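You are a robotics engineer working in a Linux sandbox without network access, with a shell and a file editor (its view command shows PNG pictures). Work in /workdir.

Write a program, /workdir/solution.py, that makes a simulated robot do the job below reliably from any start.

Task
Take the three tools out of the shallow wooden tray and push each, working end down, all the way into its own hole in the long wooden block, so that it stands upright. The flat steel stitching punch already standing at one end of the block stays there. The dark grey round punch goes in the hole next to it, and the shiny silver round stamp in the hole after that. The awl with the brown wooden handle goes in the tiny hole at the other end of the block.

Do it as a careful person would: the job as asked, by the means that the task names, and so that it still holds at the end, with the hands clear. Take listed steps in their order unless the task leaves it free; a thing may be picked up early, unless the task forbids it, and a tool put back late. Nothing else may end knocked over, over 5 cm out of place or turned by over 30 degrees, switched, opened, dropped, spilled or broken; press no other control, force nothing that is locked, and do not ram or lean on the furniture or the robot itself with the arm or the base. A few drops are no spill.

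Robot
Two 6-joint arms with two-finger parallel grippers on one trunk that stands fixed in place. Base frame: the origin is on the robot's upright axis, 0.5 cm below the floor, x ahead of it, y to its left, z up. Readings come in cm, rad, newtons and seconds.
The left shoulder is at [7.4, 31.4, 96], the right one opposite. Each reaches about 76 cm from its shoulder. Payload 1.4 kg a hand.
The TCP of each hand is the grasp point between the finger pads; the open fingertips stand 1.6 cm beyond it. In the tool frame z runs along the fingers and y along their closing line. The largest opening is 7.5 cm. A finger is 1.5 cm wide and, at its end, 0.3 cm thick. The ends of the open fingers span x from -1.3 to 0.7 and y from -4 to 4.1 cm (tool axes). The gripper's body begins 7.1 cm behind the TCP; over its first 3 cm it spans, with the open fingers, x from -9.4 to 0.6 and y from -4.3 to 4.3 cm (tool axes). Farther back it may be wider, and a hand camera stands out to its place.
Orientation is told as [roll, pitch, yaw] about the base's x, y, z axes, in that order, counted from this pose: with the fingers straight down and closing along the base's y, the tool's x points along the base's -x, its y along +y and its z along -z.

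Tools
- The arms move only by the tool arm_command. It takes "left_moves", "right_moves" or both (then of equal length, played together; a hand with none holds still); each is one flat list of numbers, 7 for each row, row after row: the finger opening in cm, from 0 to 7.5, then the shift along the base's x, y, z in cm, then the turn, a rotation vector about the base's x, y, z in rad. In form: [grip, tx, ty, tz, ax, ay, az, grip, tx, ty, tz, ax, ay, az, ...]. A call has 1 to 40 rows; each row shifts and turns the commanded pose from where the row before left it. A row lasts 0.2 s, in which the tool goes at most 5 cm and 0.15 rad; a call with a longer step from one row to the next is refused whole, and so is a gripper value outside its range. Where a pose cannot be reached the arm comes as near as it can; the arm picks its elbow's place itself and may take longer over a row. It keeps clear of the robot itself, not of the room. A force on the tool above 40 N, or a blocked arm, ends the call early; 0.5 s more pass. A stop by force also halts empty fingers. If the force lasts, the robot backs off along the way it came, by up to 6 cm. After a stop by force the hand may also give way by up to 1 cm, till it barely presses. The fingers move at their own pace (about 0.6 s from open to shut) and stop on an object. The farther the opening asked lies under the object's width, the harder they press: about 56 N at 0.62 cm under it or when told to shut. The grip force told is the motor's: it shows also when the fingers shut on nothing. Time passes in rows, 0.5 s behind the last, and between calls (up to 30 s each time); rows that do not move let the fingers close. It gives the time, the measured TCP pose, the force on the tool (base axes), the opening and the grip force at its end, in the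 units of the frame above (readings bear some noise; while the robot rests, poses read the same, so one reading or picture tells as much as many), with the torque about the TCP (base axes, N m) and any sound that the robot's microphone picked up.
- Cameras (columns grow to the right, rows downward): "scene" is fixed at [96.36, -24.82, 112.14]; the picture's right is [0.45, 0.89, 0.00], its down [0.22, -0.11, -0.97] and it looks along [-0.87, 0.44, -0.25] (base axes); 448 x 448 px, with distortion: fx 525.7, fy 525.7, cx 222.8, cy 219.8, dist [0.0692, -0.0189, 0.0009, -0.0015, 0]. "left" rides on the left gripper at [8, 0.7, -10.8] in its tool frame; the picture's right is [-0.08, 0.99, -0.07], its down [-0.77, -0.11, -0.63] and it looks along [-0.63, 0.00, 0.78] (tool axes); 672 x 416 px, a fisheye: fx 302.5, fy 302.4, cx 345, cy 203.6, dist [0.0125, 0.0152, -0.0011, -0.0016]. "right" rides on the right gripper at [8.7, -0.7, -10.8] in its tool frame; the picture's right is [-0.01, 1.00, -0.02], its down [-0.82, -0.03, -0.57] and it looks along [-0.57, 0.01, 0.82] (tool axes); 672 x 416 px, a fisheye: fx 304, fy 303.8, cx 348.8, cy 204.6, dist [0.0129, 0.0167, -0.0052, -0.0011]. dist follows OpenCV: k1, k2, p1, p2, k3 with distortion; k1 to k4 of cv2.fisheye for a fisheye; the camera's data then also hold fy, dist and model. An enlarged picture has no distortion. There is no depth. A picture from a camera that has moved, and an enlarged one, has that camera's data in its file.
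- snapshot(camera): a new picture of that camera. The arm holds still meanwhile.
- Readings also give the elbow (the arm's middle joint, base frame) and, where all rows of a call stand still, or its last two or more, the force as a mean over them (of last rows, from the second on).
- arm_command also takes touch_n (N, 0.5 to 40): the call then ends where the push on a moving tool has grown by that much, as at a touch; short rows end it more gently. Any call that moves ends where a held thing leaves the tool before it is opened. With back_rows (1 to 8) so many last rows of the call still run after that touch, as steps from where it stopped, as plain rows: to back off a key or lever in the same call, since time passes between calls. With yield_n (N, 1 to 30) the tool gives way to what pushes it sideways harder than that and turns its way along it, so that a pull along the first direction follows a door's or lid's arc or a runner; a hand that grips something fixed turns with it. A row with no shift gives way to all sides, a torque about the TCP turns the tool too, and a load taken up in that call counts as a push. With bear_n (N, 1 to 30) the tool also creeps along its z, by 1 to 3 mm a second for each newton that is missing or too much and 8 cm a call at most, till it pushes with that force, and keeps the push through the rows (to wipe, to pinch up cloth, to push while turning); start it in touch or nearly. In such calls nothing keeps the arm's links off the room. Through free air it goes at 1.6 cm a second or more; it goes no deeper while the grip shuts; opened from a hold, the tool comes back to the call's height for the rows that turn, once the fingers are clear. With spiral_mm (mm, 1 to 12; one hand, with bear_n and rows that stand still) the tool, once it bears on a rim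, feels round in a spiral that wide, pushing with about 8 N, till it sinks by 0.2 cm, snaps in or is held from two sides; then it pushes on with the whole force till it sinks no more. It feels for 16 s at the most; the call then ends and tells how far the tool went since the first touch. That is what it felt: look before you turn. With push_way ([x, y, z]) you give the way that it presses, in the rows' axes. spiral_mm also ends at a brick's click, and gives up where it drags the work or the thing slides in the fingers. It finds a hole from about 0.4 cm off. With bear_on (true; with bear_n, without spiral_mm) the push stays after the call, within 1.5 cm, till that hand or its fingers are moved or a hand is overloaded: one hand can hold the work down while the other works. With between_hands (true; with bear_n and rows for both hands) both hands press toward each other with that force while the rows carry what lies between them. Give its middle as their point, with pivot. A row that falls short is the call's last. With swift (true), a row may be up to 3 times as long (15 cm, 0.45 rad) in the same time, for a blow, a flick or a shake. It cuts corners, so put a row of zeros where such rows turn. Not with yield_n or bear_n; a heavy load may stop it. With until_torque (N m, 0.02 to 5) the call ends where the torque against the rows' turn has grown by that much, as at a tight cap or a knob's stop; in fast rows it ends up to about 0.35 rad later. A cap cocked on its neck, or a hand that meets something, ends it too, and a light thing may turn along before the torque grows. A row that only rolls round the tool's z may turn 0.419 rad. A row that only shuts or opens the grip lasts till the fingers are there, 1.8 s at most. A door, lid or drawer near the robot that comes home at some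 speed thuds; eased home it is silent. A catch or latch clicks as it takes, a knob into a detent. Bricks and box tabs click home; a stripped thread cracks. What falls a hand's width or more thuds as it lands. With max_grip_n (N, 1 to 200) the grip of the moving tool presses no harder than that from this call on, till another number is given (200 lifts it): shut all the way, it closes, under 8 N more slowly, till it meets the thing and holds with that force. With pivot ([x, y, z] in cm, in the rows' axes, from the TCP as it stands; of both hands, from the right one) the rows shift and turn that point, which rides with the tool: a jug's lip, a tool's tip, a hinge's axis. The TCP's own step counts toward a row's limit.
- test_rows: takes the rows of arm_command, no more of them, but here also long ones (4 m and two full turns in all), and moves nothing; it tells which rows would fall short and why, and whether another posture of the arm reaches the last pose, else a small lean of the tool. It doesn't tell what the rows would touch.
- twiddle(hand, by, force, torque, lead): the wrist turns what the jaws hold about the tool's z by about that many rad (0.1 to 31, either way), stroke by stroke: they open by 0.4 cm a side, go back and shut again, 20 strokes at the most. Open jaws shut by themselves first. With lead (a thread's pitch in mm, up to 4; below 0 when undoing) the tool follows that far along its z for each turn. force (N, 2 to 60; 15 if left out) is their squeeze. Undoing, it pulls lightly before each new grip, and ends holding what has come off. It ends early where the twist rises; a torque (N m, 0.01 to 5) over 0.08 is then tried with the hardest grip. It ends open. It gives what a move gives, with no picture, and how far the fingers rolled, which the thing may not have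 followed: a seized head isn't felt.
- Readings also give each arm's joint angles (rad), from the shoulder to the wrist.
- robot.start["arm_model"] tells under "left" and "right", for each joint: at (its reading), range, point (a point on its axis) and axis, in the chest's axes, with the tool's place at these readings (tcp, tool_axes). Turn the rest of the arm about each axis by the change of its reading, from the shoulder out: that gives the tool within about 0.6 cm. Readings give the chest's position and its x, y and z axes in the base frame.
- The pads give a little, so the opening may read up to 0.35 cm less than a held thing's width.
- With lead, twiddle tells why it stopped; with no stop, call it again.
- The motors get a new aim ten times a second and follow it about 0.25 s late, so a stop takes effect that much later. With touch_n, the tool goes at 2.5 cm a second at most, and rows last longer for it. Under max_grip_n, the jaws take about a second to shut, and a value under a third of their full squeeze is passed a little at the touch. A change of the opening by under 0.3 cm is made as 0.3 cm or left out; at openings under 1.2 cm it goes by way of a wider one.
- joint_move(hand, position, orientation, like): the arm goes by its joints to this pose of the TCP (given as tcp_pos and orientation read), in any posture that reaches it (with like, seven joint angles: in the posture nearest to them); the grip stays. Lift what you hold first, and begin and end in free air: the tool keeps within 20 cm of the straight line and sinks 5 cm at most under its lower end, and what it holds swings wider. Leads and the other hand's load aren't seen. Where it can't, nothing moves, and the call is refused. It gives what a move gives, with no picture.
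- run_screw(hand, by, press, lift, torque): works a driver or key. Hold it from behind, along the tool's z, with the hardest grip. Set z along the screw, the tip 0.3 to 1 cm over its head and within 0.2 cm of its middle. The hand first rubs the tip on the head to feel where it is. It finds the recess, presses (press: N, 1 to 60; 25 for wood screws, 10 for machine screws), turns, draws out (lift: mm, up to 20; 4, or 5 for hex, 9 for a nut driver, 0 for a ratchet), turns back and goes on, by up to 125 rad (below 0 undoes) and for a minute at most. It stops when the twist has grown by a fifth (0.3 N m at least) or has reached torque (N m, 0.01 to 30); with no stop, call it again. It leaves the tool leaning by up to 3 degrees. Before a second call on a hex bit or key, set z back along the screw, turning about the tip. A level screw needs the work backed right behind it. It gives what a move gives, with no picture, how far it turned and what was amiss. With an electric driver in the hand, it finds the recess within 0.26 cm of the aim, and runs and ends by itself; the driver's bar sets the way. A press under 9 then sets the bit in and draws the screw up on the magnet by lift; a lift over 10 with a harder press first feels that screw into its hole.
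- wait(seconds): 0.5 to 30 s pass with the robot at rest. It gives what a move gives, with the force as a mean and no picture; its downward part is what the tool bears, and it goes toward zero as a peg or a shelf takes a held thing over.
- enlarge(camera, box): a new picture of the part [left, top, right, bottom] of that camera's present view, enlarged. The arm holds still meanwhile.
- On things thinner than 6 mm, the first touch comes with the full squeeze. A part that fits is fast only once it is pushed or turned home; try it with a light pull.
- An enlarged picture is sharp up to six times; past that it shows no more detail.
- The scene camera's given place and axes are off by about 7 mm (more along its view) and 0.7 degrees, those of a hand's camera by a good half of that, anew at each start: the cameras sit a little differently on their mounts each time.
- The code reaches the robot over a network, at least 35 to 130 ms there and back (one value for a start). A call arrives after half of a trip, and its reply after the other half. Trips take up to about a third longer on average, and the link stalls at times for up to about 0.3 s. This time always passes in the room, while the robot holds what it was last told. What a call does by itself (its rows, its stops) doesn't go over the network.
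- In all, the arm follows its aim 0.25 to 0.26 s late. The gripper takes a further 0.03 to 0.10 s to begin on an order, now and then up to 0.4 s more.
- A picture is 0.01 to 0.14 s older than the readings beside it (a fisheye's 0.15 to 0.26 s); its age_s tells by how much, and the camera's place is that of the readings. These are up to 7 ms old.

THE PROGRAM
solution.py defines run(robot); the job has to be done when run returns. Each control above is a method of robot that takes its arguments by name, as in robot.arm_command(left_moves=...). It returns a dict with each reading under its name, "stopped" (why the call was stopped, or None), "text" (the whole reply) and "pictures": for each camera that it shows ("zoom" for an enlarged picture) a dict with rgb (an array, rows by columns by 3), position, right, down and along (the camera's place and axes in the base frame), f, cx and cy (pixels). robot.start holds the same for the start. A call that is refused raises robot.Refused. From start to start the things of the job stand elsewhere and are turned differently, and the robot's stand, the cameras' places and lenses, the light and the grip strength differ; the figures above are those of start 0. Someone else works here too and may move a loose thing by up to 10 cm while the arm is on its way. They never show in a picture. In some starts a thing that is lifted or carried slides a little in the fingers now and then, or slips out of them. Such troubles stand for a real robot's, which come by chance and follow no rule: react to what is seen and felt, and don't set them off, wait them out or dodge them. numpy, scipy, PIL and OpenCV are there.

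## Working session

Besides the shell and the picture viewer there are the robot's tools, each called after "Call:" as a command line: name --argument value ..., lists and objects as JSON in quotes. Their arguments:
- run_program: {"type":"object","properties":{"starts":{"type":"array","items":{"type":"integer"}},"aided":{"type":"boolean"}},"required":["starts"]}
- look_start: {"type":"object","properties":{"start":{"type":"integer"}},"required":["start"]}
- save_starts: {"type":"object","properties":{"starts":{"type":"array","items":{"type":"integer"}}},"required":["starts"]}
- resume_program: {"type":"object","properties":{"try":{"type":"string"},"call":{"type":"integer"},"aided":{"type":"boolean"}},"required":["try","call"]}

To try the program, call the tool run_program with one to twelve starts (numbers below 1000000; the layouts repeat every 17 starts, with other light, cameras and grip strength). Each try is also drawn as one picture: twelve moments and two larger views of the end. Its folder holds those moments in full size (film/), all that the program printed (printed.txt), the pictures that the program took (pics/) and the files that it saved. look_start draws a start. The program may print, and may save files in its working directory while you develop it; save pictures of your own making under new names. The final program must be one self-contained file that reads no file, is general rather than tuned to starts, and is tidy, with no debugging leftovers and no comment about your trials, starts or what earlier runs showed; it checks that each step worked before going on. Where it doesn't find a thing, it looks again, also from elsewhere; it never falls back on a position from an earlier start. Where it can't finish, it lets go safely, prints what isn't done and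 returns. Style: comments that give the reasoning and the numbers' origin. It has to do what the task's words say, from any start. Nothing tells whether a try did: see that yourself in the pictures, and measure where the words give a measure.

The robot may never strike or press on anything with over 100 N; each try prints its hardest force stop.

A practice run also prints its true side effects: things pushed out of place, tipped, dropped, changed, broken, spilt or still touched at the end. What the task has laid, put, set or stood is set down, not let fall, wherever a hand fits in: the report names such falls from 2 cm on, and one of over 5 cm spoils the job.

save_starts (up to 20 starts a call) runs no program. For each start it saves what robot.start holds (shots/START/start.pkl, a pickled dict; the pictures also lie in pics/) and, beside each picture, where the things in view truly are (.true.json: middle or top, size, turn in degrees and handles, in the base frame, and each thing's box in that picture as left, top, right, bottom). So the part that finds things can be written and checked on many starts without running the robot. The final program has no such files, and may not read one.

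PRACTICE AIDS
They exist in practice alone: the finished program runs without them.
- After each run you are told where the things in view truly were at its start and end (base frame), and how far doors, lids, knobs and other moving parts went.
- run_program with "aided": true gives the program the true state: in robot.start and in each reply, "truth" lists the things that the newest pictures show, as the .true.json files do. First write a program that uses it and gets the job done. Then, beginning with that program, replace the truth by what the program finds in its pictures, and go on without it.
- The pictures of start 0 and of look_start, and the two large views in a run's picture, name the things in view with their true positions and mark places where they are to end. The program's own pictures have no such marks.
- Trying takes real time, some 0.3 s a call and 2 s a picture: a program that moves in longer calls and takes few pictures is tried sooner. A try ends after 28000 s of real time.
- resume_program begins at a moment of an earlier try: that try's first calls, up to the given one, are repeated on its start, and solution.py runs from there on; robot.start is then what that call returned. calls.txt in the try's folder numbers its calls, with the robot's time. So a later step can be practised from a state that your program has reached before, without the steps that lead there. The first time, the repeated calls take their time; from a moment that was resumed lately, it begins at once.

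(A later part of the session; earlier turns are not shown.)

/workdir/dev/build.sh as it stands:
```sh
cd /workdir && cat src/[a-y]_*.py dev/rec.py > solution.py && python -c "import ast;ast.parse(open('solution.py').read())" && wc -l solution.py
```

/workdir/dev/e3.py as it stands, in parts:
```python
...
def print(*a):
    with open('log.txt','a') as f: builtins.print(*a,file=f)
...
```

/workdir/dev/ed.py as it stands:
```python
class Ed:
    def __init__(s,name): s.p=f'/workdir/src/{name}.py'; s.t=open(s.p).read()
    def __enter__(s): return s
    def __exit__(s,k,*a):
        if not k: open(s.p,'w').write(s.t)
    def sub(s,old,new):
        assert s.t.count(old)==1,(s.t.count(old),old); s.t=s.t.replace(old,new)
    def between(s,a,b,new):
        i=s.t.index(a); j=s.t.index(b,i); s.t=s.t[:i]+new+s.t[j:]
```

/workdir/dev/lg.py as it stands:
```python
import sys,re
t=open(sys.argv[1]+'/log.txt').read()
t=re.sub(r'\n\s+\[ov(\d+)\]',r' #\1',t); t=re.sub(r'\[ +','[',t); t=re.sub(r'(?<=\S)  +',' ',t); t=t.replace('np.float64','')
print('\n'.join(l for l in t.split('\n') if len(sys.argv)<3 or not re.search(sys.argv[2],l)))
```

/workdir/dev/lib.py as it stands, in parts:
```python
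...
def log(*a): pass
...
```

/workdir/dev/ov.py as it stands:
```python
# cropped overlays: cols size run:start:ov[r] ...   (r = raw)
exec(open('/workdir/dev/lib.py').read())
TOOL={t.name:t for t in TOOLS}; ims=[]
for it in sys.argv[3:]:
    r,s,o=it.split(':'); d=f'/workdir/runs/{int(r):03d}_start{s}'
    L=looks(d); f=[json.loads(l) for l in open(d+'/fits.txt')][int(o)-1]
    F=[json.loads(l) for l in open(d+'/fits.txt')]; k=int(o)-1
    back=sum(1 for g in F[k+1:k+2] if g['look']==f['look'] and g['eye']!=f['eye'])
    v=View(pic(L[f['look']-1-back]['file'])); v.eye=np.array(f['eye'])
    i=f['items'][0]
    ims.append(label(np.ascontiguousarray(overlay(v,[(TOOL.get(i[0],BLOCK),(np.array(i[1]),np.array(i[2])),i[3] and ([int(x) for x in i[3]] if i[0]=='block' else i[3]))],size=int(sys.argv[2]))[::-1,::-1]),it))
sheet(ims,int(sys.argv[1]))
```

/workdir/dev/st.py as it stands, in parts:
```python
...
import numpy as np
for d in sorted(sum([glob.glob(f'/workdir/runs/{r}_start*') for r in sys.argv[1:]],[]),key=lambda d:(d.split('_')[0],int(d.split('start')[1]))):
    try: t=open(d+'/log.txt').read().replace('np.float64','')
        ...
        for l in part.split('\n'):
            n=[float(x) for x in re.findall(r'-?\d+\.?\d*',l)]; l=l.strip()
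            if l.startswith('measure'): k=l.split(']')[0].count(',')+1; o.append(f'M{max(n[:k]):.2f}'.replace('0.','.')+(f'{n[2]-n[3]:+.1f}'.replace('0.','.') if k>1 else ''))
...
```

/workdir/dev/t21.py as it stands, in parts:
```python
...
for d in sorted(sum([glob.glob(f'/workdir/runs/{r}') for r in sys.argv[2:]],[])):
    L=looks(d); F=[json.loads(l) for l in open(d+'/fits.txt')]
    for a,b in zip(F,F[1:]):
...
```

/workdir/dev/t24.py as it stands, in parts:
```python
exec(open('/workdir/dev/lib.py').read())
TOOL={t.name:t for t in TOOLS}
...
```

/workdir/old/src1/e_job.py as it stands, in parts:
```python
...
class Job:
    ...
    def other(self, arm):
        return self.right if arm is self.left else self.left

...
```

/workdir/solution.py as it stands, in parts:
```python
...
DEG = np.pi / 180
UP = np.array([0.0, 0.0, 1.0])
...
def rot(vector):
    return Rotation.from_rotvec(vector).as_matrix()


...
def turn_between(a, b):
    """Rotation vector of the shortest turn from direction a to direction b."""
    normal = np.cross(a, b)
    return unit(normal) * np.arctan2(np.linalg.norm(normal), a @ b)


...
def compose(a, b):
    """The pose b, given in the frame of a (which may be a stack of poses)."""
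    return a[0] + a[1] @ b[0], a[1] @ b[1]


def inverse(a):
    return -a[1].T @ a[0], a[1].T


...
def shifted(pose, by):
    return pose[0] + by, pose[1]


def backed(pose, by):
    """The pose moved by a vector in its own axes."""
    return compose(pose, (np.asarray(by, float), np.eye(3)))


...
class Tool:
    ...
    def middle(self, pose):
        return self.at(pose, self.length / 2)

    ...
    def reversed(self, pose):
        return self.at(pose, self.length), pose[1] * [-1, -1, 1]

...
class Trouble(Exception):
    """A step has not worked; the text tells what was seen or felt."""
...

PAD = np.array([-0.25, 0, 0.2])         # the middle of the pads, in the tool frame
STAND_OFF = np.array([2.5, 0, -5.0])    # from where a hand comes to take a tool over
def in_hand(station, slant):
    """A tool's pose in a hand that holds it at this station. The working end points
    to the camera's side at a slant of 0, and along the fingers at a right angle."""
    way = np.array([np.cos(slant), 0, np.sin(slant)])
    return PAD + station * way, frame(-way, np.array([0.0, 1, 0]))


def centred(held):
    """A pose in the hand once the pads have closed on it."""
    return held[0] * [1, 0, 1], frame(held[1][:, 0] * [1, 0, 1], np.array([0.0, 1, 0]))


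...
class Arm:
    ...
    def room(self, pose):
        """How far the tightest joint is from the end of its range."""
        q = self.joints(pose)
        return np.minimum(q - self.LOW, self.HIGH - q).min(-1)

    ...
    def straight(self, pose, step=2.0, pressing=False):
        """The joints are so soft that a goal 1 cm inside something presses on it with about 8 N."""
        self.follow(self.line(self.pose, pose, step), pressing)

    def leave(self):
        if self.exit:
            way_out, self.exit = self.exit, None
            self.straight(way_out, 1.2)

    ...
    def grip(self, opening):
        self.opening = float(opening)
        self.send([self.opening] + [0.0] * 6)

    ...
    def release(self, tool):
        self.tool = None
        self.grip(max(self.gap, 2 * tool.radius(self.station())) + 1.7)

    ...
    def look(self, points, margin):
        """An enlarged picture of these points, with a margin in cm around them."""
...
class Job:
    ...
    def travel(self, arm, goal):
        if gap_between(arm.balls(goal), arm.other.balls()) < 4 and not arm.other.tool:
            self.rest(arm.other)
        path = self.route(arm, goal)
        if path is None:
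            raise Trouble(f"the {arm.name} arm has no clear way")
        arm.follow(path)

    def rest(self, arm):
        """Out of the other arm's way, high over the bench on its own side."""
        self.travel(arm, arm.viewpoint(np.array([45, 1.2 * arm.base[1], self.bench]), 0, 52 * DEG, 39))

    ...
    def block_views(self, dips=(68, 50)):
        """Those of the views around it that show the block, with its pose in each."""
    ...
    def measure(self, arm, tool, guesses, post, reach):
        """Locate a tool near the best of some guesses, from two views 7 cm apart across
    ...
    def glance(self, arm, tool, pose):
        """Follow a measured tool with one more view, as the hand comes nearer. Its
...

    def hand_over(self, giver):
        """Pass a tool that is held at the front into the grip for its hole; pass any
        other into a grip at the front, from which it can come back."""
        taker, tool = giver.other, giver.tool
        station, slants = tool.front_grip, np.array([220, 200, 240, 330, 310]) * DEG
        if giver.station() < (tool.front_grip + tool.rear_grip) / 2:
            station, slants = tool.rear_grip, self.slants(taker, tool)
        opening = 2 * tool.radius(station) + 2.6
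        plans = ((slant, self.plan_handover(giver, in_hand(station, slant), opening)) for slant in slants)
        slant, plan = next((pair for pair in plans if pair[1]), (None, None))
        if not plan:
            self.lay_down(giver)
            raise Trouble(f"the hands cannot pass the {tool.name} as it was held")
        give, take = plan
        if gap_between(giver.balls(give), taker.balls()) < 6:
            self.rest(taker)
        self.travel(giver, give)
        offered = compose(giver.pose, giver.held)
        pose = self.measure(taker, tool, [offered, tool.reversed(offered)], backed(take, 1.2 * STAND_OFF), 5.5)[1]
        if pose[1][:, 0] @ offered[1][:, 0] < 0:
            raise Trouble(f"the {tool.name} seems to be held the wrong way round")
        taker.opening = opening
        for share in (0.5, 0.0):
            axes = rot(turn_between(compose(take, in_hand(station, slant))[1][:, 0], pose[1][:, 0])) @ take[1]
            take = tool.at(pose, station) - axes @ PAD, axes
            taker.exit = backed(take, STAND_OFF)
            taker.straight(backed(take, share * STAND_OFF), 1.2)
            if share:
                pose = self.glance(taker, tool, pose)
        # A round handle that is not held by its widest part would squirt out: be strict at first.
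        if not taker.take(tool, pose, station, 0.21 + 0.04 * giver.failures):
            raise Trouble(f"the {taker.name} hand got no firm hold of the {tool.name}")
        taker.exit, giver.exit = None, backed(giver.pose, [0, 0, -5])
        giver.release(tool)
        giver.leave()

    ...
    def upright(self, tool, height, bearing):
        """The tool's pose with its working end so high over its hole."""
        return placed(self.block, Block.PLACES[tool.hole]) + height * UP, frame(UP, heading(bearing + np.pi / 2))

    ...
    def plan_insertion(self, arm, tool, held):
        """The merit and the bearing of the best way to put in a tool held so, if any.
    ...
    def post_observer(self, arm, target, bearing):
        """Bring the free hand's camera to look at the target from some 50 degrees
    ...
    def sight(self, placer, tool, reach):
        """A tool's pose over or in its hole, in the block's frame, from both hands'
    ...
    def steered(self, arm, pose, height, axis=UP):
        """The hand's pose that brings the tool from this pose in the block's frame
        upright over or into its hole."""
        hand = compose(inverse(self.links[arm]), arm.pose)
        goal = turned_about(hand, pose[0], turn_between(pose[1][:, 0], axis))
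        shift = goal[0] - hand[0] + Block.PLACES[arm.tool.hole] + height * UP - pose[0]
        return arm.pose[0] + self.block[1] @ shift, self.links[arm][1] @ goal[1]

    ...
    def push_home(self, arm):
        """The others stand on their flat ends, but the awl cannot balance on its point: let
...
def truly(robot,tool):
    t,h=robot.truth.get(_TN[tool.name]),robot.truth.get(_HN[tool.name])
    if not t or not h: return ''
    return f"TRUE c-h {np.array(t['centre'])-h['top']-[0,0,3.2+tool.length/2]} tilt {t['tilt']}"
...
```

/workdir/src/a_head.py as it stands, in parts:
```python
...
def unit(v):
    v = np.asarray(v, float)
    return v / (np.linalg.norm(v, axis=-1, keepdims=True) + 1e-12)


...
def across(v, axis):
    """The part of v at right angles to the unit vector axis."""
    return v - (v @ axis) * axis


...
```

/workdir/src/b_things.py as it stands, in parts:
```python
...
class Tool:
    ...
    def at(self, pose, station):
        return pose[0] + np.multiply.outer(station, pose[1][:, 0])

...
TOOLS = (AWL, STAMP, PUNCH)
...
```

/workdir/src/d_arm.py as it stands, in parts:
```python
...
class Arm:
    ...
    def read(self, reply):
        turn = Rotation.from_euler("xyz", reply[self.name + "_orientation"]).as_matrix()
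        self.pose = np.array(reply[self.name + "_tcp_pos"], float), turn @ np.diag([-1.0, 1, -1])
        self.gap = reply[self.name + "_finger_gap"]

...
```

```bash
cd /workdir && for d in runs/019_*; do echo -n "${d: -3} "; sed -n '/== awl/,/== round stamp/p' $d/log.txt | grep -a -E '^sight|steer -4|insertion' | sed 's/np.float64//g; s/moved.*//; s/\[0.[0-9]*, 0.[0-9]*\]//; s/sight//' | (head -1 >/dev/null; cat) ; sed -n '/== awl/,/== round stamp/p' $d/log.txt | grep -a -E '^sight|steer -4' | tail -4 | sed 's/np.float64//g; s/moved.*//; s/\[0.[0-9]*, 0.[0-9]*\]//; s/sight//'| tr -s ' ' | tr '\n' ' '; echo; done; python dev/lg.py runs/019_start220 'travel|block|pad|steer|sight|insertion|observer|inspect|lying' | sed -n '/== round stamp/,/== round punch/p' | cut -c1-200
```

```text
212  [-0.11 0.05 -1.05] [ 0. -0. 1.]   steer -4 [-4.2, 0.3, 2.7]  [-0.1 0.09 -3.11] [ 0. -0.03 1. ]   [-0.12 0.16 -3.13] [ 0.01 -0.11 0.99]  
213  [-0.03 0.1 -1.31] [ 0.01 -0. 1. ]   steer -4 [-5.3, 0.8, 2.7]  [-0.02 0.1 -3.17] [-0.01 -0.06 1. ]   [-0.07 0.04 -3.15] [-0.01 -0.06 1. ]  
214  [ 0.02 -0.16 -0.97] [-0. -0. 1.]   steer -4 [-1.2, -0.1, 4.2]  [ 0.07 -0.02 -3.18] [-0. -0.02 1. ]   [ 0.2 0.19 -3.3 ] [-0.1 -0.11 0.99]  
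215  [ 0.02 0.05 -1.16] [-0. -0.01 1. ]   steer -4 [-3.9, -0.1, 3.3]  [-0.12 0.08 -3.23] [-0. -0.06 1. ]   [ 0.01 0.23 -3.28] [-0.04 -0.11 0.99]  
216  [-0.13 -0.09 -1.04] [0.01 0.01 1. ]   steer -4 [-3.9, 0.5, 0.7]  [-0.07 -0.08 -3.2 ] [-0. -0.02 1. ]   [-0.1 -0.09 -3.31] [-0. -0.02 1. ]  
217  [ 0. 0.02 -1.18] [0. 0. 1.]   steer -4 [-4.1, -2.1, 2.4]  [-0. -0.08 -3.16] [-0. -0.02 1. ]   [ 0. -0.07 -3.3 ] [-0.01 -0.02 1. ]  
218  [ 0.06 -0.09 -0.62] [-0. -0.01 1. ]   steer -4 [-9.2, -2.7, 0.1]  [ 0.07 -0.06 -3.2 ] [-0. -0.03 1. ]   [ 0.04 0.16 -3.13] [ 0.02 -0.1 0.99]  
219  [-0.05 -0.13 -1.03] [0.01 0. 1. ]   steer -4 [-3.7, 1.5, 2.0]  [ 0.01 0.05 -3.1 ] [-0. -0.03 1. ]   [ 0.22 0.18 -3.2 ] [-0.11 -0.1 0.99]  
220  [ 0.07 0.03 -1.37] [-0. 0. 1.]   steer -4 [-4.2, 0.7, 3.8]  [-0.06 -0. -3.14] [ 0. -0.05 1. ]   [-0.06 0.01 -3.19] [ 0. -0.05 1. ]  
===== round stamp 167.5
  grasp left 3.5 (-1, -15) 0 0.59
  examine [(-90, 45)] 0.44
  posts [array([3.2, 0.7, 1.4]), array([-3.2, -0.7, -1.4])] [2.5, 2.5]
measure [(1.05), (0.91)] [(1.91), (1.46)] [45.01 -3.45 80.94] [-0.84 -0.43 1.38] [-0.99 0.1 -0.07] [-3.64 -0.7 -1.98] [(1.62, 0.99), (1.57, 1.08)] #021 #022
  grasp left 3.5 (-1, -15) 0 0.36
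  posts [array([0.8, 5.6, -1.6]), array([0.7, -1.4, -1.9])] [2.5, 2.5]
measure [(1.08)] [(1.9)] [45.56 -3.21 80.73] [-0.44 0.3 0.35] [-0.99 0.1 -0.08] [-0.01 -0.97 -0.05] [(1.56, 1.12), (1.7, 1.39)] #023 #024
  grasp left 3.5 (-1, -15) 0 0.33
glance 1.09 [0.3 0.31 -0.04] [-0.05 0.21 -0.27] #025
down [-0.16 -0.02 -0.68] [-4.1, 1.8, 2.1]
  take left 0.64 [5.5, -4.6, 5.4] [3.9, 0.6, 2.3]
  handover [49.79 -2.87 93.61] [-0.87 -0. 0.5 ] 0.36 3.24 4 [-0.34 0.85 1.11 0.81 -0.99 -0.94] [0.74 0.03 2.13 0.13 -0.02 -1.65]
  posts [array([-0.2, -3.5, 0.1]), array([0.2, 3.5, -0.1])] [2.5, 2.5]
measure [(0.84), (0.78)] [(1.52), (0.93)] [45. 0.71 97.64] [-2.75 -2.95 0.36] [-0.92 0.27 0.27] [2.66 21.03 -1.64] [] #026 #027
glance 0.67 [-0.75 -0.42 -0. ] [-12.09 -1.9 7.41] #028
  take right 0.0 [1.9, 0.3, -1.9] [-2.6, -4.9, 0.8]
TROUBLE 104 272.0 the right hand got no firm hold of the round stamp
  handover [49.79 -1.09 93.61] [-0.87 -0. 0.5 ] 0.39 3.24 4 [-0.31 0.84 1.12 0.86 -1. -0.88] [0.78 0.08 2.08 0.13 -0.05 -1.62]
  posts [array([0.8, -3.6, -1.7]), array([0.9, 3.4, -1.9])] [2.5, 2.5]
measure [(0.82), (0.49)] [(1.63), (0.55)] [45.57 1.4 99.94] [-1.58 -4.4 -0.65] [-0.62 0.2 0.76] [-18.54 0.18 12.98] [] #029 #030
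glance 0.81 [-0.67 0.39 1.64] [-5.27 8.42 3.65] #031
  take right 0.0 [2.4, 0.5, -2.4] [-4.6, -6.8, -0.8]
TROUBLE 117 319.7 the right hand got no firm hold of the round stamp
  handover [49.79 0.24 93.61] [-0.87 -0. 0.5 ] 0.38 3.24 4 [-0.28 0.83 1.13 0.89 -1. -0.84] [0.81 0.11 2.04 0.14 -0.07 -1.6 ]
  posts [array([0.8, -3.6, -1.7]), array([0.9, 3.4, -1.9])] [2.5, 2.5]
measure [(0.77), (0.51)] [(1.52), (0.6)] [45.37 1.84 100.19] [-1.09 -4.08 -1.43] [-0.62 0.12 0.77] [-17.27 -4.09 12.06] [] #032 #033
glance 0.68 [-0.65 -0.17 1.44] [-6.25 5.56 4.32] #034
  take right 0.0 [5.0, -1.1, -1.1] [-3.3, -3.9, -2.1]
TROUBLE 130 365.5 the right hand got no firm hold of the round stamp
  handover [49.64 2.39 93.61] [-0.84 -0.22 0.5 ] 0.39 3.24 4 [-0.29 0.73 1.17 0.95 -0.77 -0.96] [0.7 0.07 2.18 -0.09 0.23 -1.6 ]
  posts [array([-0. , -3.5, 0.1]), array([0. , 3.5, -0.1])] [2.5, 2.5]
measure [(0.43), (0.5)] [(0.82), (0.83)] [44.35 2.85 98.17] [-1.91 -1.97 -0.19] [0.82 0.46 -0.33] [-108.32 96.67 72.44] [] #035 #036
TROUBLE 138 388.2 the round stamp seems to be held the wrong way round
  lay down 0 [50.25 -3.33 81.09]
  grasp left 3.5 (-1, -10) 0 0.55
  examine [(-90, 55)] 0.29
TROUBLE 148 437.1 the round stamp is no longer where it was seen
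  grasp left 3.5 (-1, -25) 0 0.77
  examine [(-90, 45)] 0.4
  posts [array([3.1, 0.7, 1.4]), array([-3.1, -0.7, -1.4])] [2.5, 2.5]
measure [(1.09), (0.81)] [(2.0), (1.35)] [45. -3.13 80.91] [-0.38 -0.39 1.22] [-0.99 0.11 -0.07] [-2.46 -0.5 -1.43] [(1.59, 0.97), (1.57, 0.97)] #037 #038
  grasp left 3.5 (-1, -15) 0 0.4
  posts [array([0.8, 4.6, -1.6]), array([0.7, -2.4, -2. ])] [2.5, 2.5]
measure [(1.09)] [(1.94)] [45.54 -2.92 80.81] [-0.47 0.27 0.23] [-0.99 0.12 -0.08] [0.02 -0.73 0.07] [(1.56, 1.13), (1.7, 1.4)] #039 #040
  grasp left 3.5 (-1, -15) 0 0.36
glance 1.13 [0.35 0.3 -0.21] [-0.03 0.71 -0.16] #041
down [-0.24 -0.16 -0.47] [4.0, -4.3, 4.0]
  take left 0.64 [5.1, -4.7, 3.2] [3.8, 0.4, 1.5]
  handover [49.64 -1.55 93.61] [-0.84 -0.22 0.5 ] 0.31 3.27 4 [-0.38 0.76 1.13 0.88 -0.72 -1.08] [0.6 -0.02 2.27 -0.07 0.32 -1.66]
  posts [array([-0.1, -3.5, 0.1]), array([0.1, 3.5, -0.1])] [2.5, 2.5]
measure [(0.84), (0.54)] [(1.55), (0.56)] [44.54 -0.53 98.46] [-2.19 -2.62 -0.35] [-0.89 -0.19 0.41] [3.85 5.17 -2.56] [] #042 #043
glance 1.08 [-0.45 0.2 0.28] [-0.98 -1.67 0.68] #044
  take right 0.56 [5.2, -2.4, -0.4] [-2.5, -2.3, 0.0]
TROUBLE 179 528.9 the right hand got no firm hold of the round stamp
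  handover [49.79 -7.15 93.61] [-0.87 -0. 0.5 ] 0.5 3.25 3 [-0.43 0.89 1.06 0.7 -0.94 -1.09] [0.63 -0.1 2.35 -0.11 0.07 -1.49]
  posts [array([-0.1, -3.5, 0. ]), array([0.1, 3.5, -0. ])] [2.5, 2.5]
measure [(0.77), (0.68)] [(1.6), (0.77)] [45.16 -5.32 99.51] [-1.94 -2.77 -0.73] [-0.87 -0.09 0.49] [1.08 -4.93 -0.82] [] #045 #046
glance 0.99 [-0.27 0.28 0.2 ] [-0.16 1.43 0.11] #047
  take right 0.67 [-5.4, 1.2, -0.9] [-2.5, -1.7, 1.4]
===== round punch 610.1
```

```bash
cd /workdir && python dev/ov.py 6 280 019:220:26 019:220:27 019:220:28 019:220:29 019:220:30 019:220:31 019:220:32 019:220:33 019:220:34 019:220:35 019:220:36 019:220:44 $(grep -a -A9 'handover' runs/019_start214/log.txt | grep -ao 'ov0[23][0-9]' | head -6 | sed 's/ov0/019:214:/')
```

```text
(no output)
```

View /workdir/dev/m.png

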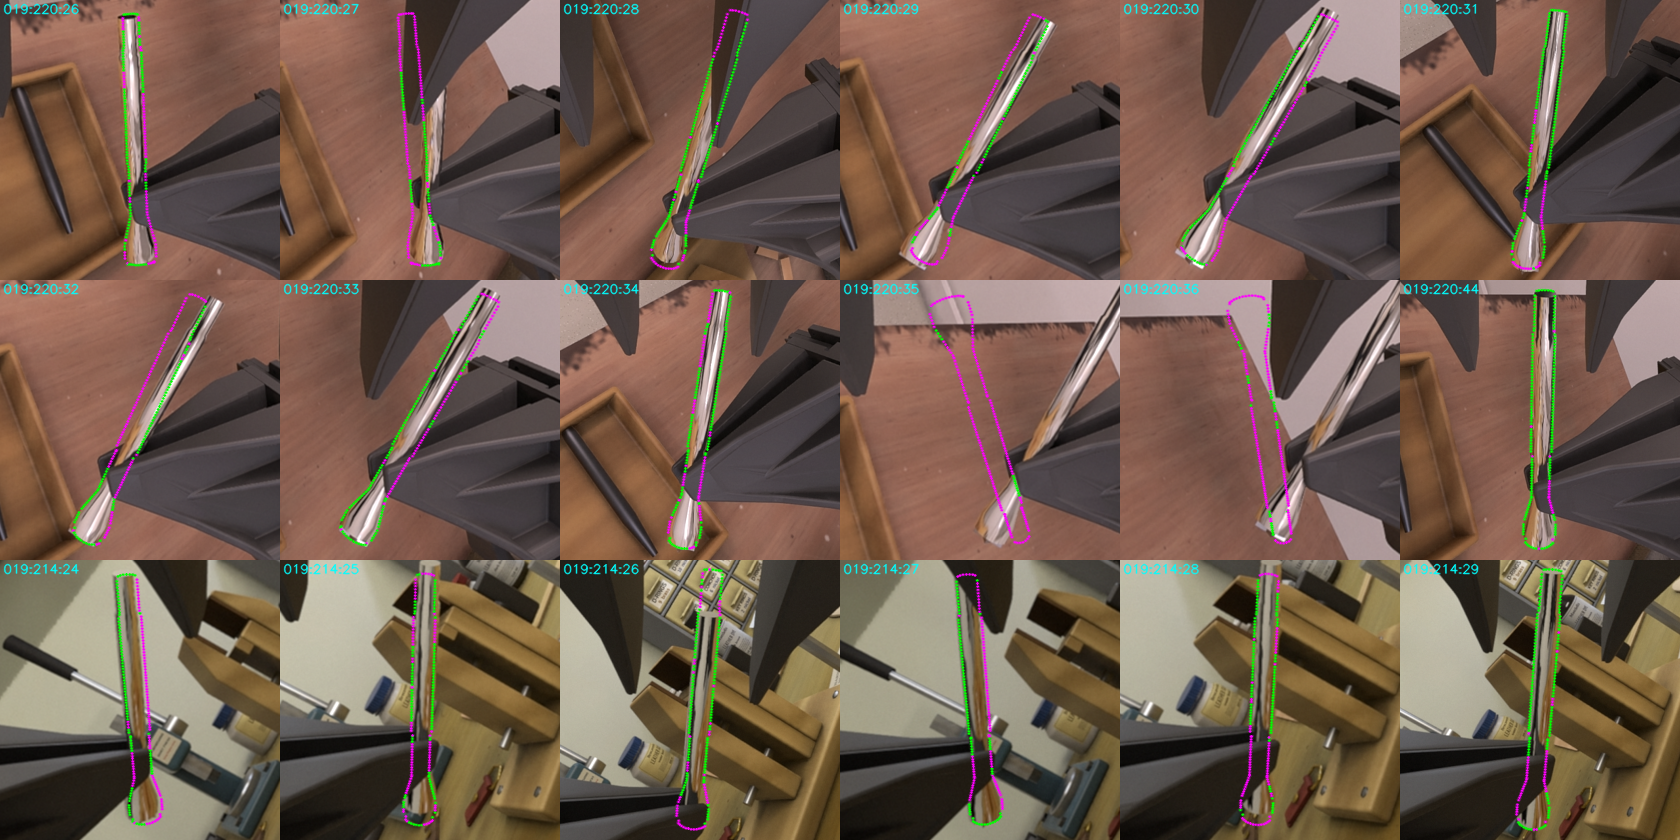

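```bash
cd /workdir && cat > dev/t25.py <<'E'
# hand-over errors: glance shift and final pad place in the tool's frame
exec(open('/workdir/dev/lib.py').read())
import re
TOOL={t.name:t for t in TOOLS}; rows={}
for d in sorted(sum([glob.glob(f'/workdir/runs/{r}') for r in sys.argv[1:]],[])):
    F={f['ov']:f for f in map(json.loads,open(d+'/fits.txt'))}
    L=open(d+'/log.txt').read().replace('np.float64','').split('\n'); ovs=[]; pend=None
    for l in L:
        n=[float(x) for x in re.findall(r'-?\d+\.?\d*',l)]; l=l.strip()
        if l.startswith('[ov'): ovs.append(int(n[0]))
        if l.startswith('measure'): M=re.findall(r'\[([^\]]*)\]',l); side=float(M[3].split()[1]); tilt=float(M[5].split()[1])
        if l.startswith('take right'):
            g,m=F[ovs[-1]],F[ovs[-2]]; tool=TOOL[g['items'][0][0]]
            G,Mp=[(np.array(x['items'][0][1]),np.array(x['items'][0][2])) for x in (g,m)]
            if G[0][2]<86: continue
            sh=tool.at(G,9)-tool.at(Mp,9); tw=unit(across(G[0]-np.array(g['eye']),G[1][:,0]))
            pend=[d[-3:],side,tilt,sh@G[1][:,0],sh@tw,n[0]]; rows.setdefault(tool.name,[]).append(pend)
        if l.startswith('pad') and pend:
            pend+= [n[0]-tool.rear_grip,n[1]]; pend=None
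for k,R in rows.items():
    print(k,'(start side tilt | glance along,depth | gap | err station,depth)')
    o=[f"{r[0]} {r[1]:+.1f} {r[2]:+3.0f}|{r[3]:+.1f} {r[4]:+.1f}|{r[5]:.2f}|"+(f"{r[6]:+.1f} {r[7]:+.1f}" if len(r)>6 else '  MISS   ') for r in R]
    for i in range(0,len(o),4): print('   '.join(o[i:i+4]))
E
python dev/t25.py '018_*' '019_*'
```

```text
awl (start side tilt | glance along,depth | gap | err station,depth)
204 -0.8  +5|+0.1 +0.3|2.74|+0.0 +0.4   205 +0.1  +1|+0.2 +0.0|2.68|-0.3 +0.4   206 +1.1  -3|-0.1 +0.3|2.70|-0.1 -0.4   207 -0.8  -1|+0.2 -0.3|2.73|+0.2 +0.0
208 -0.2  +2|+0.1 +0.0|2.74|+0.0 +0.3   209 -0.1  -1|+0.4 +0.5|2.73|-0.1 +0.5   210 -0.1  +5|+0.4 -0.2|2.70|-0.3 +0.0   211 -1.4  +2|+0.4 +0.0|2.68|-0.2 +0.5
212 +0.8  +4|-0.2 -0.1|2.75|-0.2 +0.6   213 +0.1  +3|-0.7 -0.5|2.74|-0.1 +0.6   214 -0.9  -1|+0.0 +0.4|2.70|-0.1 +0.3   215 -0.4  -4|-0.4 -0.4|2.74|+0.1 -0.3
216 +0.9  -0|-0.1 +0.1|2.72|+0.0 +0.5   217 +1.7  +2|+0.1 +0.1|2.74|-0.4 +0.2   218 +1.6  -7|-0.1 -0.0|2.71|+0.1 +0.0   219 +0.2  -0|+0.1 +0.0|2.72|-0.2 +0.5
220 +0.0  -6|-0.7 -0.7|2.72|-0.0 +0.6
round stamp (start side tilt | glance along,depth | gap | err station,depth)
204 -1.1  +1|+2.6 +0.1|0.62|+2.8 +0.2   205 -0.1  -5|+0.6 -0.2|0.69|-0.2 -0.5   206 -1.1  +0|-0.1 +0.7|0.67|-0.2 -0.1   207 +0.2  +2|+0.4 +0.5|0.70|-0.1 +0.2
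208 -0.2  +2|+0.1 +0.5|0.67|-0.1 +0.7   209 +0.2  -1|+0.2 +0.3|0.67|-0.1 +0.7   210 -0.3  +3|+0.7 -0.6|0.70|-0.0 -0.2   211 -1.0  +2|+0.2 -0.0|0.66|-0.2 +0.7
212 +2.0  +5|+0.2 +0.7|0.58|  MISS      212 +2.1  +5|+0.3 +0.9|0.54|  MISS      212 +2.1  +4|+0.1 +1.0|0.61|-0.5 +1.3   213 +2.1  +5|+0.1 +0.8|0.70|-0.0 -0.3
214 -0.2  -1|+1.8 +1.5|0.00|  MISS      214 -0.3  -4|+0.5 -0.2|0.67|+0.0 -0.2   215 -0.9  -3|+0.2 +0.6|0.62|-0.2 +0.8   216 -1.1  -2|+0.2 +0.6|0.65|-0.1 +1.0
217 +1.4  +0|+0.2 -0.3|0.65|+0.1 -0.2   218 +0.5  -6|+0.3 +0.3|0.67|-0.5 -0.0   219 -0.1  -4|-0.1 +1.3|0.49|  MISS      219 -0.2  -4|-0.0 +0.2|0.66|-0.2 +0.6
220 -3.0 +21|+0.6 +0.7|0.00|  MISS      220 -4.4  +0|-0.7 +2.2|0.00|  MISS      220 -4.1  -4|-0.6 +1.9|0.00|  MISS      220 -2.6  +5|+0.0 +0.4|0.56|  MISS   
220 -2.8  -5|+0.0 +0.4|0.67|+0.2 -0.2
round punch (start side tilt | glance along,depth | gap | err station,depth)
204 -0.8  +1|+0.0 +0.0|0.92|+0.2 -0.0   205 -0.2  +2|+0.0 +0.3|0.92|-0.2 +0.2   206 +1.7  -0|-0.2 +0.1|0.91|-0.0 -0.2   207 +1.3  +2|+0.2 -0.1|0.92|-0.1 -0.2
208 +0.1  +0|+0.1 -0.2|0.92|+0.2 -0.3   209 -0.3  -1|+0.3 +0.8|0.90|-0.2 +0.8   210 +0.0  +4|+0.3 +0.0|0.91|-0.1 -0.3   211 -0.8  +4|+0.2 -0.1|0.94|+0.2 -0.3
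212 -5.0 +15|+4.0 +0.8|0.00|  MISS      212 +0.0  -7|+0.4 +0.1|0.88|+2.5 +0.1   213 -3.0  -4|+0.2 -0.1|0.92|-0.1 -0.4   214 -0.3  -4|+0.2 -0.1|0.93|+0.0 +0.0
215 -1.4  -2|+0.1 +0.1|0.90|+0.1 -0.4   216 +1.0  +2|+0.1 +0.2|0.92|+0.1 -0.6   217 +1.2  +2|+0.0 -0.2|0.87|-0.1 +0.1   218 +0.9  -9|-0.0 +0.4|0.88|+0.2 +0.0
219 -0.9  -2|+0.2 +0.1|0.90|+0.1 -0.2   220 -2.9  -2|+0.2 +0.1|0.90|+0.2 -0.7
```

```bash
cd /workdir && python - <<'E'
exec(open('dev/ed.py').read())
with Ed('d_arm') as e:
    e.sub("PAD = np.array([-0.25, 0, 0.2])         #","PAD = np.array([-0.4, 0, 0.25])         #")
with Ed('e_job') as e:
    e.between('''        offered = compose(giver.pose, giver.held)''','''        # A round handle''','''        pose = self.measure_offered(taker, backed(take, 1.2 * STAND_OFF))
        taker.opening = opening
        for share in (0.5, 0.0):
            axes = rot(turn_between(compose(take, in_hand(station, slant))[1][:, 0], pose[1][:, 0])) @ take[1]
            take = tool.at(pose, station) - axes @ PAD, axes
            if taker.room(take) < 0.01:
                raise Trouble(f"the {tool.name} is held out beyond the {taker.name} hand's reach")
            taker.exit = backed(take, STAND_OFF)
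            taker.straight(backed(take, share * STAND_OFF), 1.2)
            if share:
                near = self.glance(taker, tool, pose)
                shift = tool.at(near, station) - tool.at(pose, station)
                if np.linalg.norm(shift) > 1.5 + 0.3 * giver.failures:
                    raise Trouble(f"two looks at the {tool.name} do not agree")
                # Sideways the nearer look is right; else the two are about as good.
                pose = shifted(near, -across(shift, axes[:, 1]) / 2)
''')
    e.sub('''    def hand_over(self, giver):''','''    def measure_offered(self, taker, post):
        """The pose of the tool that the other hand holds out. The two arms' readings may
        be some cm apart; then a finger hides it in one view, so measure again."""
        giver, tool = taker.other, taker.other.tool
        offered = compose(giver.pose, giver.held)
        pose = self.measure(taker, tool, [offered, tool.reversed(offered)], post, 5.5)[1]
        agree = pose[1][:, 0] @ offered[1][:, 0]
        if agree < 0:
            raise Trouble(f"the {tool.name} seems to be held the wrong way round")
        aside = (tool.middle(pose) - tool.middle(offered)) @ post[1][:, 1]
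        if abs(aside) > 1.8 or agree < np.cos(13 * DEG):
            pose = self.measure(taker, tool, [pose], backed(post, [0, aside, 0]), 3)[1]
        return pose

    def hand_over(self, giver):''')
E
sh dev/build.sh; cat >> solution.py <<'E'

def _insert(self, arm):
    tool = arm.tool
    self.rest(arm.other); next(self.block_views())
    plan = self.plan_insertion(arm, tool, arm.held)
    self.travel(arm, compose(self.upright(tool, 3.5, plan[1]), inverse(centred(arm.held))))
    self.post_observer(arm.other, self.upright(tool, 3, 0)[0], plan[1])
    self.links = {}
    def T(tag):
        arm.other.look(self.upright(tool,3,0)[0],9)
        log('EXP',tag,truly(self.robot,tool).replace('TRUE c-h',''),arm.gap,arm.pose[0],self.robot.last['right_wrist_force'])
    for k in range(6):
        self.push_home(arm); T('eased')
        if k%2:
            arm.grip(arm.gap+0.1); T('light')
            arm.tool=None; arm.grip(3.3); T('ajar')
        grasp, arm.exit = arm.pose, shifted(backed(arm.pose, [0, 0, -3]), 3 * UP)
        arm.release(tool); T('open')
        arm.leave(); T('left')
        pose = compose(self.links[arm], self.sight(arm, tool, 2.2)) if 0 else self.sight(arm, tool, 2.2)
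        pose = compose(self.links[arm], pose)
        arm.straight((tool.at(pose, tool.rear_grip) - grasp[1] @ PAD, grasp[1]), 0.8)
        if not arm.take(tool, pose, tool.rear_grip,0.4): break
        arm.straight(shifted(arm.pose,2*UP),0.5,pressing=True)
        pose=self.sight(arm,tool,1.2); arm.straight(self.steered(arm,pose,-1.2),0.5,pressing=True)
    raise KeyboardInterrupt
Job.insert=_insert
_run=run
def run(robot):
    try: _run(robot)
    except KeyboardInterrupt: pass
E
```

```text
1609 solution.py
```

Call:
run_program --starts '[214,215]' --aided true

```text
start 214: the program ran to its end; ended at 251 s after 177 calls; force stops 0; side effects: awl is still touched; picture: runs/020_start214/film.png
truly, at the start (base frame, cm): round hole punch middle [50.4, 27.8, 81.3], turned -103.0 degrees; round hole punch hole top [53.1, -3.5, 80.9], turned -102.0 degrees; star stamp middle [49.0, 21.8, 81.3], turned -103.0 degrees; star stamp hole top [52.1, -8.2, 80.9], turned -102.0 degrees; scratch awl middle [49.1, 18.0, 82.0], turned 155.0 degrees; awl hole top [51.1, -12.9, 80.9], turned -102.0 degrees; stitching punch middle [54.1, 1.2, 86.5], turned -102.0 degrees; tool block middle [52.6, -5.9, 82.2], turned -102.0 degrees; finished work tray middle [50.1, 21.4, 81.5], turned -103.0 degrees; clamp screw middle [68.6, -3.7, 88.7], turned to 0.0 degrees (shut 0.0, open 720.0)
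truly, at the end (base frame, cm): round hole punch middle [50.4, 27.8, 81.3], turned -103.0 degrees; round hole punch hole top [53.0, -3.8, 80.9], turned -103.0 degrees; star stamp middle [49.0, 21.8, 81.3], turned -103.0 degrees; star stamp hole top [52.0, -8.4, 80.9], turned -103.0 degrees; scratch awl middle [50.8, -13.2, 88.4], turned 121.0 degrees; awl hole top [50.9, -13.1, 80.9], turned -103.0 degrees; stitching punch middle [54.1, 0.9, 86.5], turned -103.0 degrees; tool block middle [52.5, -6.1, 82.2], turned -103.0 degrees; broken needle middle [64.6, -15.9, 80.2], turned -73.0 degrees; spare harness needle middle [62.1, -24.7, 80.2], turned -58.0 degrees; clamp screw middle [68.6, -3.7, 88.7], turned to 0.0 degrees (shut 0.0, open 720.0); opened needle packet middle [67.2, -11.4, 80.2], its own corners [[63.6, -8.1, 80.2], [64.3, -15.2, 80.2], [70.9, -14.6, 80.2], [70.2, -7.5, 80.2]], 100% lying open; broken needle point middle [65.6, -21.4, 80.2], turned -118.0 degrees; bone folder middle [70.9, -19.2, 80.5], turned -27.0 degrees; spare harness needle middle [64.6, -29.1, 80.2], turned -90.0 degrees; clamp jaw middle [68.9, 4.1, 88.8], slid to 0.0 (shut 0.0, open 0.8)
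truly, parts that move: clamp screw turns from 0 (shut) to 720 (open) degrees: 0 at the start, 0 to 0 on the way, 0 at the end; car key fob unlock button slides from 0 (shut) to 1 (open) mm: -0 at the start, -0 to -0 on the way, -0 at the end; car key fob lock button slides from 0 (shut) to 1 (open) mm: -0 at the start, -0 to -0 on the way, -0 at the end; clamp jaw slides from 0 (shut) to 8 (open) mm: 0 at the start, 0 to 0 on the way, 0 at the end; red key loop ring turns from -140 (shut) to 140 (open) degrees: -0 at the start, -0 to -0 on the way, -0 at the end; red key loop rivet slides from 0 (shut) to 2 (open) mm: 0 at the start, 0 to 0 on the way, 0 at the end

start 215: the program ran to its end; ended at 761 s after 480 calls; force stops 0; side effects: the hand isn't clear of awl; picture: runs/020_start215/film.png
truly, at the start (base frame, cm): round hole punch middle [42.9, 8.2, 80.9], turned -82.0 degrees; round hole punch hole top [46.3, -23.2, 80.6], turned -73.0 degrees; star stamp middle [44.1, 1.6, 80.9], turned -82.0 degrees; star stamp hole top [47.7, -27.8, 80.6], turned -73.0 degrees; scratch awl middle [45.1, -1.0, 81.6], turned 142.0 degrees; awl hole top [49.0, -32.4, 80.6], turned -73.0 degrees; stitching punch middle [44.9, -18.6, 86.1], turned 107.0 degrees; tool block middle [47.0, -25.5, 81.8], turned -73.0 degrees; finished work tray middle [44.9, 2.5, 81.0], turned -82.0 degrees; punching pad middle [64.7, 35.5, 83.2], turned -86.0 degrees; granite slab middle [64.7, 35.5, 81.3], turned -83.0 degrees; opened needle packet middle [63.2, -7.7, 79.9], its own corners [[59.3, -4.7, 79.8], [60.5, -11.8, 79.8], [67.0, -10.7, 79.8], [65.9, -3.6, 79.8]], 100% lying open; bone folder middle [67.4, -15.3, 80.1], turned -23.0 degrees; waxed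 thread middle [64.7, -41.2, 79.9]; leather key fob holder middle [68.4, -30.0, 81.0], turned -146.0 degrees; leather offcut middle [60.3, 16.9, 80.0], turned 10.0 degrees
truly, at the end (base frame, cm): round hole punch middle [42.9, 8.2, 80.9], turned -82.0 degrees; round hole punch hole top [47.4, -23.3, 80.6], turned -67.0 degrees; star stamp middle [44.1, 1.6, 80.9], turned -82.0 degrees; star stamp hole top [49.3, -27.7, 80.6], turned -67.0 degrees; scratch awl middle [51.5, -31.9, 86.4], turned 117.0 degrees; awl hole top [51.1, -32.1, 80.6], turned -67.0 degrees; stitching punch middle [45.1, -19.0, 86.1], turned 113.0 degrees; tool block middle [48.3, -25.5, 81.8], turned -67.0 degrees; spare harness needle middle [59.5, -27.2, 79.9], turned -137.0 degrees; spare harness needle middle [62.5, -26.3, 79.9], turned -119.0 degrees; car key fob unlock button middle [66.7, -30.3, 81.4], slid to -0.0 (shut 0.0, open 0.1); car key fob lock button middle [67.4, -31.4, 81.4], slid to -0.0 (shut 0.0, open 0.1); waxed thread middle [64.7, -41.2, 79.9]; leather key fob holder middle [68.4, -30.0, 81.0], turned -146.0 degrees; car key fob middle [68.6, -29.8, 80.7], turned -146.0 degrees; thread tail middle [68.7, -34.0, 79.9]
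truly, parts that move: car key fob unlock button slides from 0 (shut) to 1 (open) mm: -0 at the start, -0 to -0 on the way, -0 at the end; clamp screw turns from 0 (shut) to 720 (open) degrees: 0 at the start, 0 to 0 on the way, 0 at the end; clamp jaw slides from 0 (shut) to 8 (open) mm: 0 at the start, 0 to 0 on the way, 0 at the end; car key fob lock button slides from 0 (shut) to 1 (open) mm: -0 at the start, -0 to -0 on the way, -0 at the end
the awl is not to be seen at its hole
the awl is not to be seen at its hole
the awl is not to be seen at its hole
the awl is not to be seen at its hole
the awl is not to be seen at its hole
the awl is not to be seen at its hole
the awl is not to be seen at its hole
```

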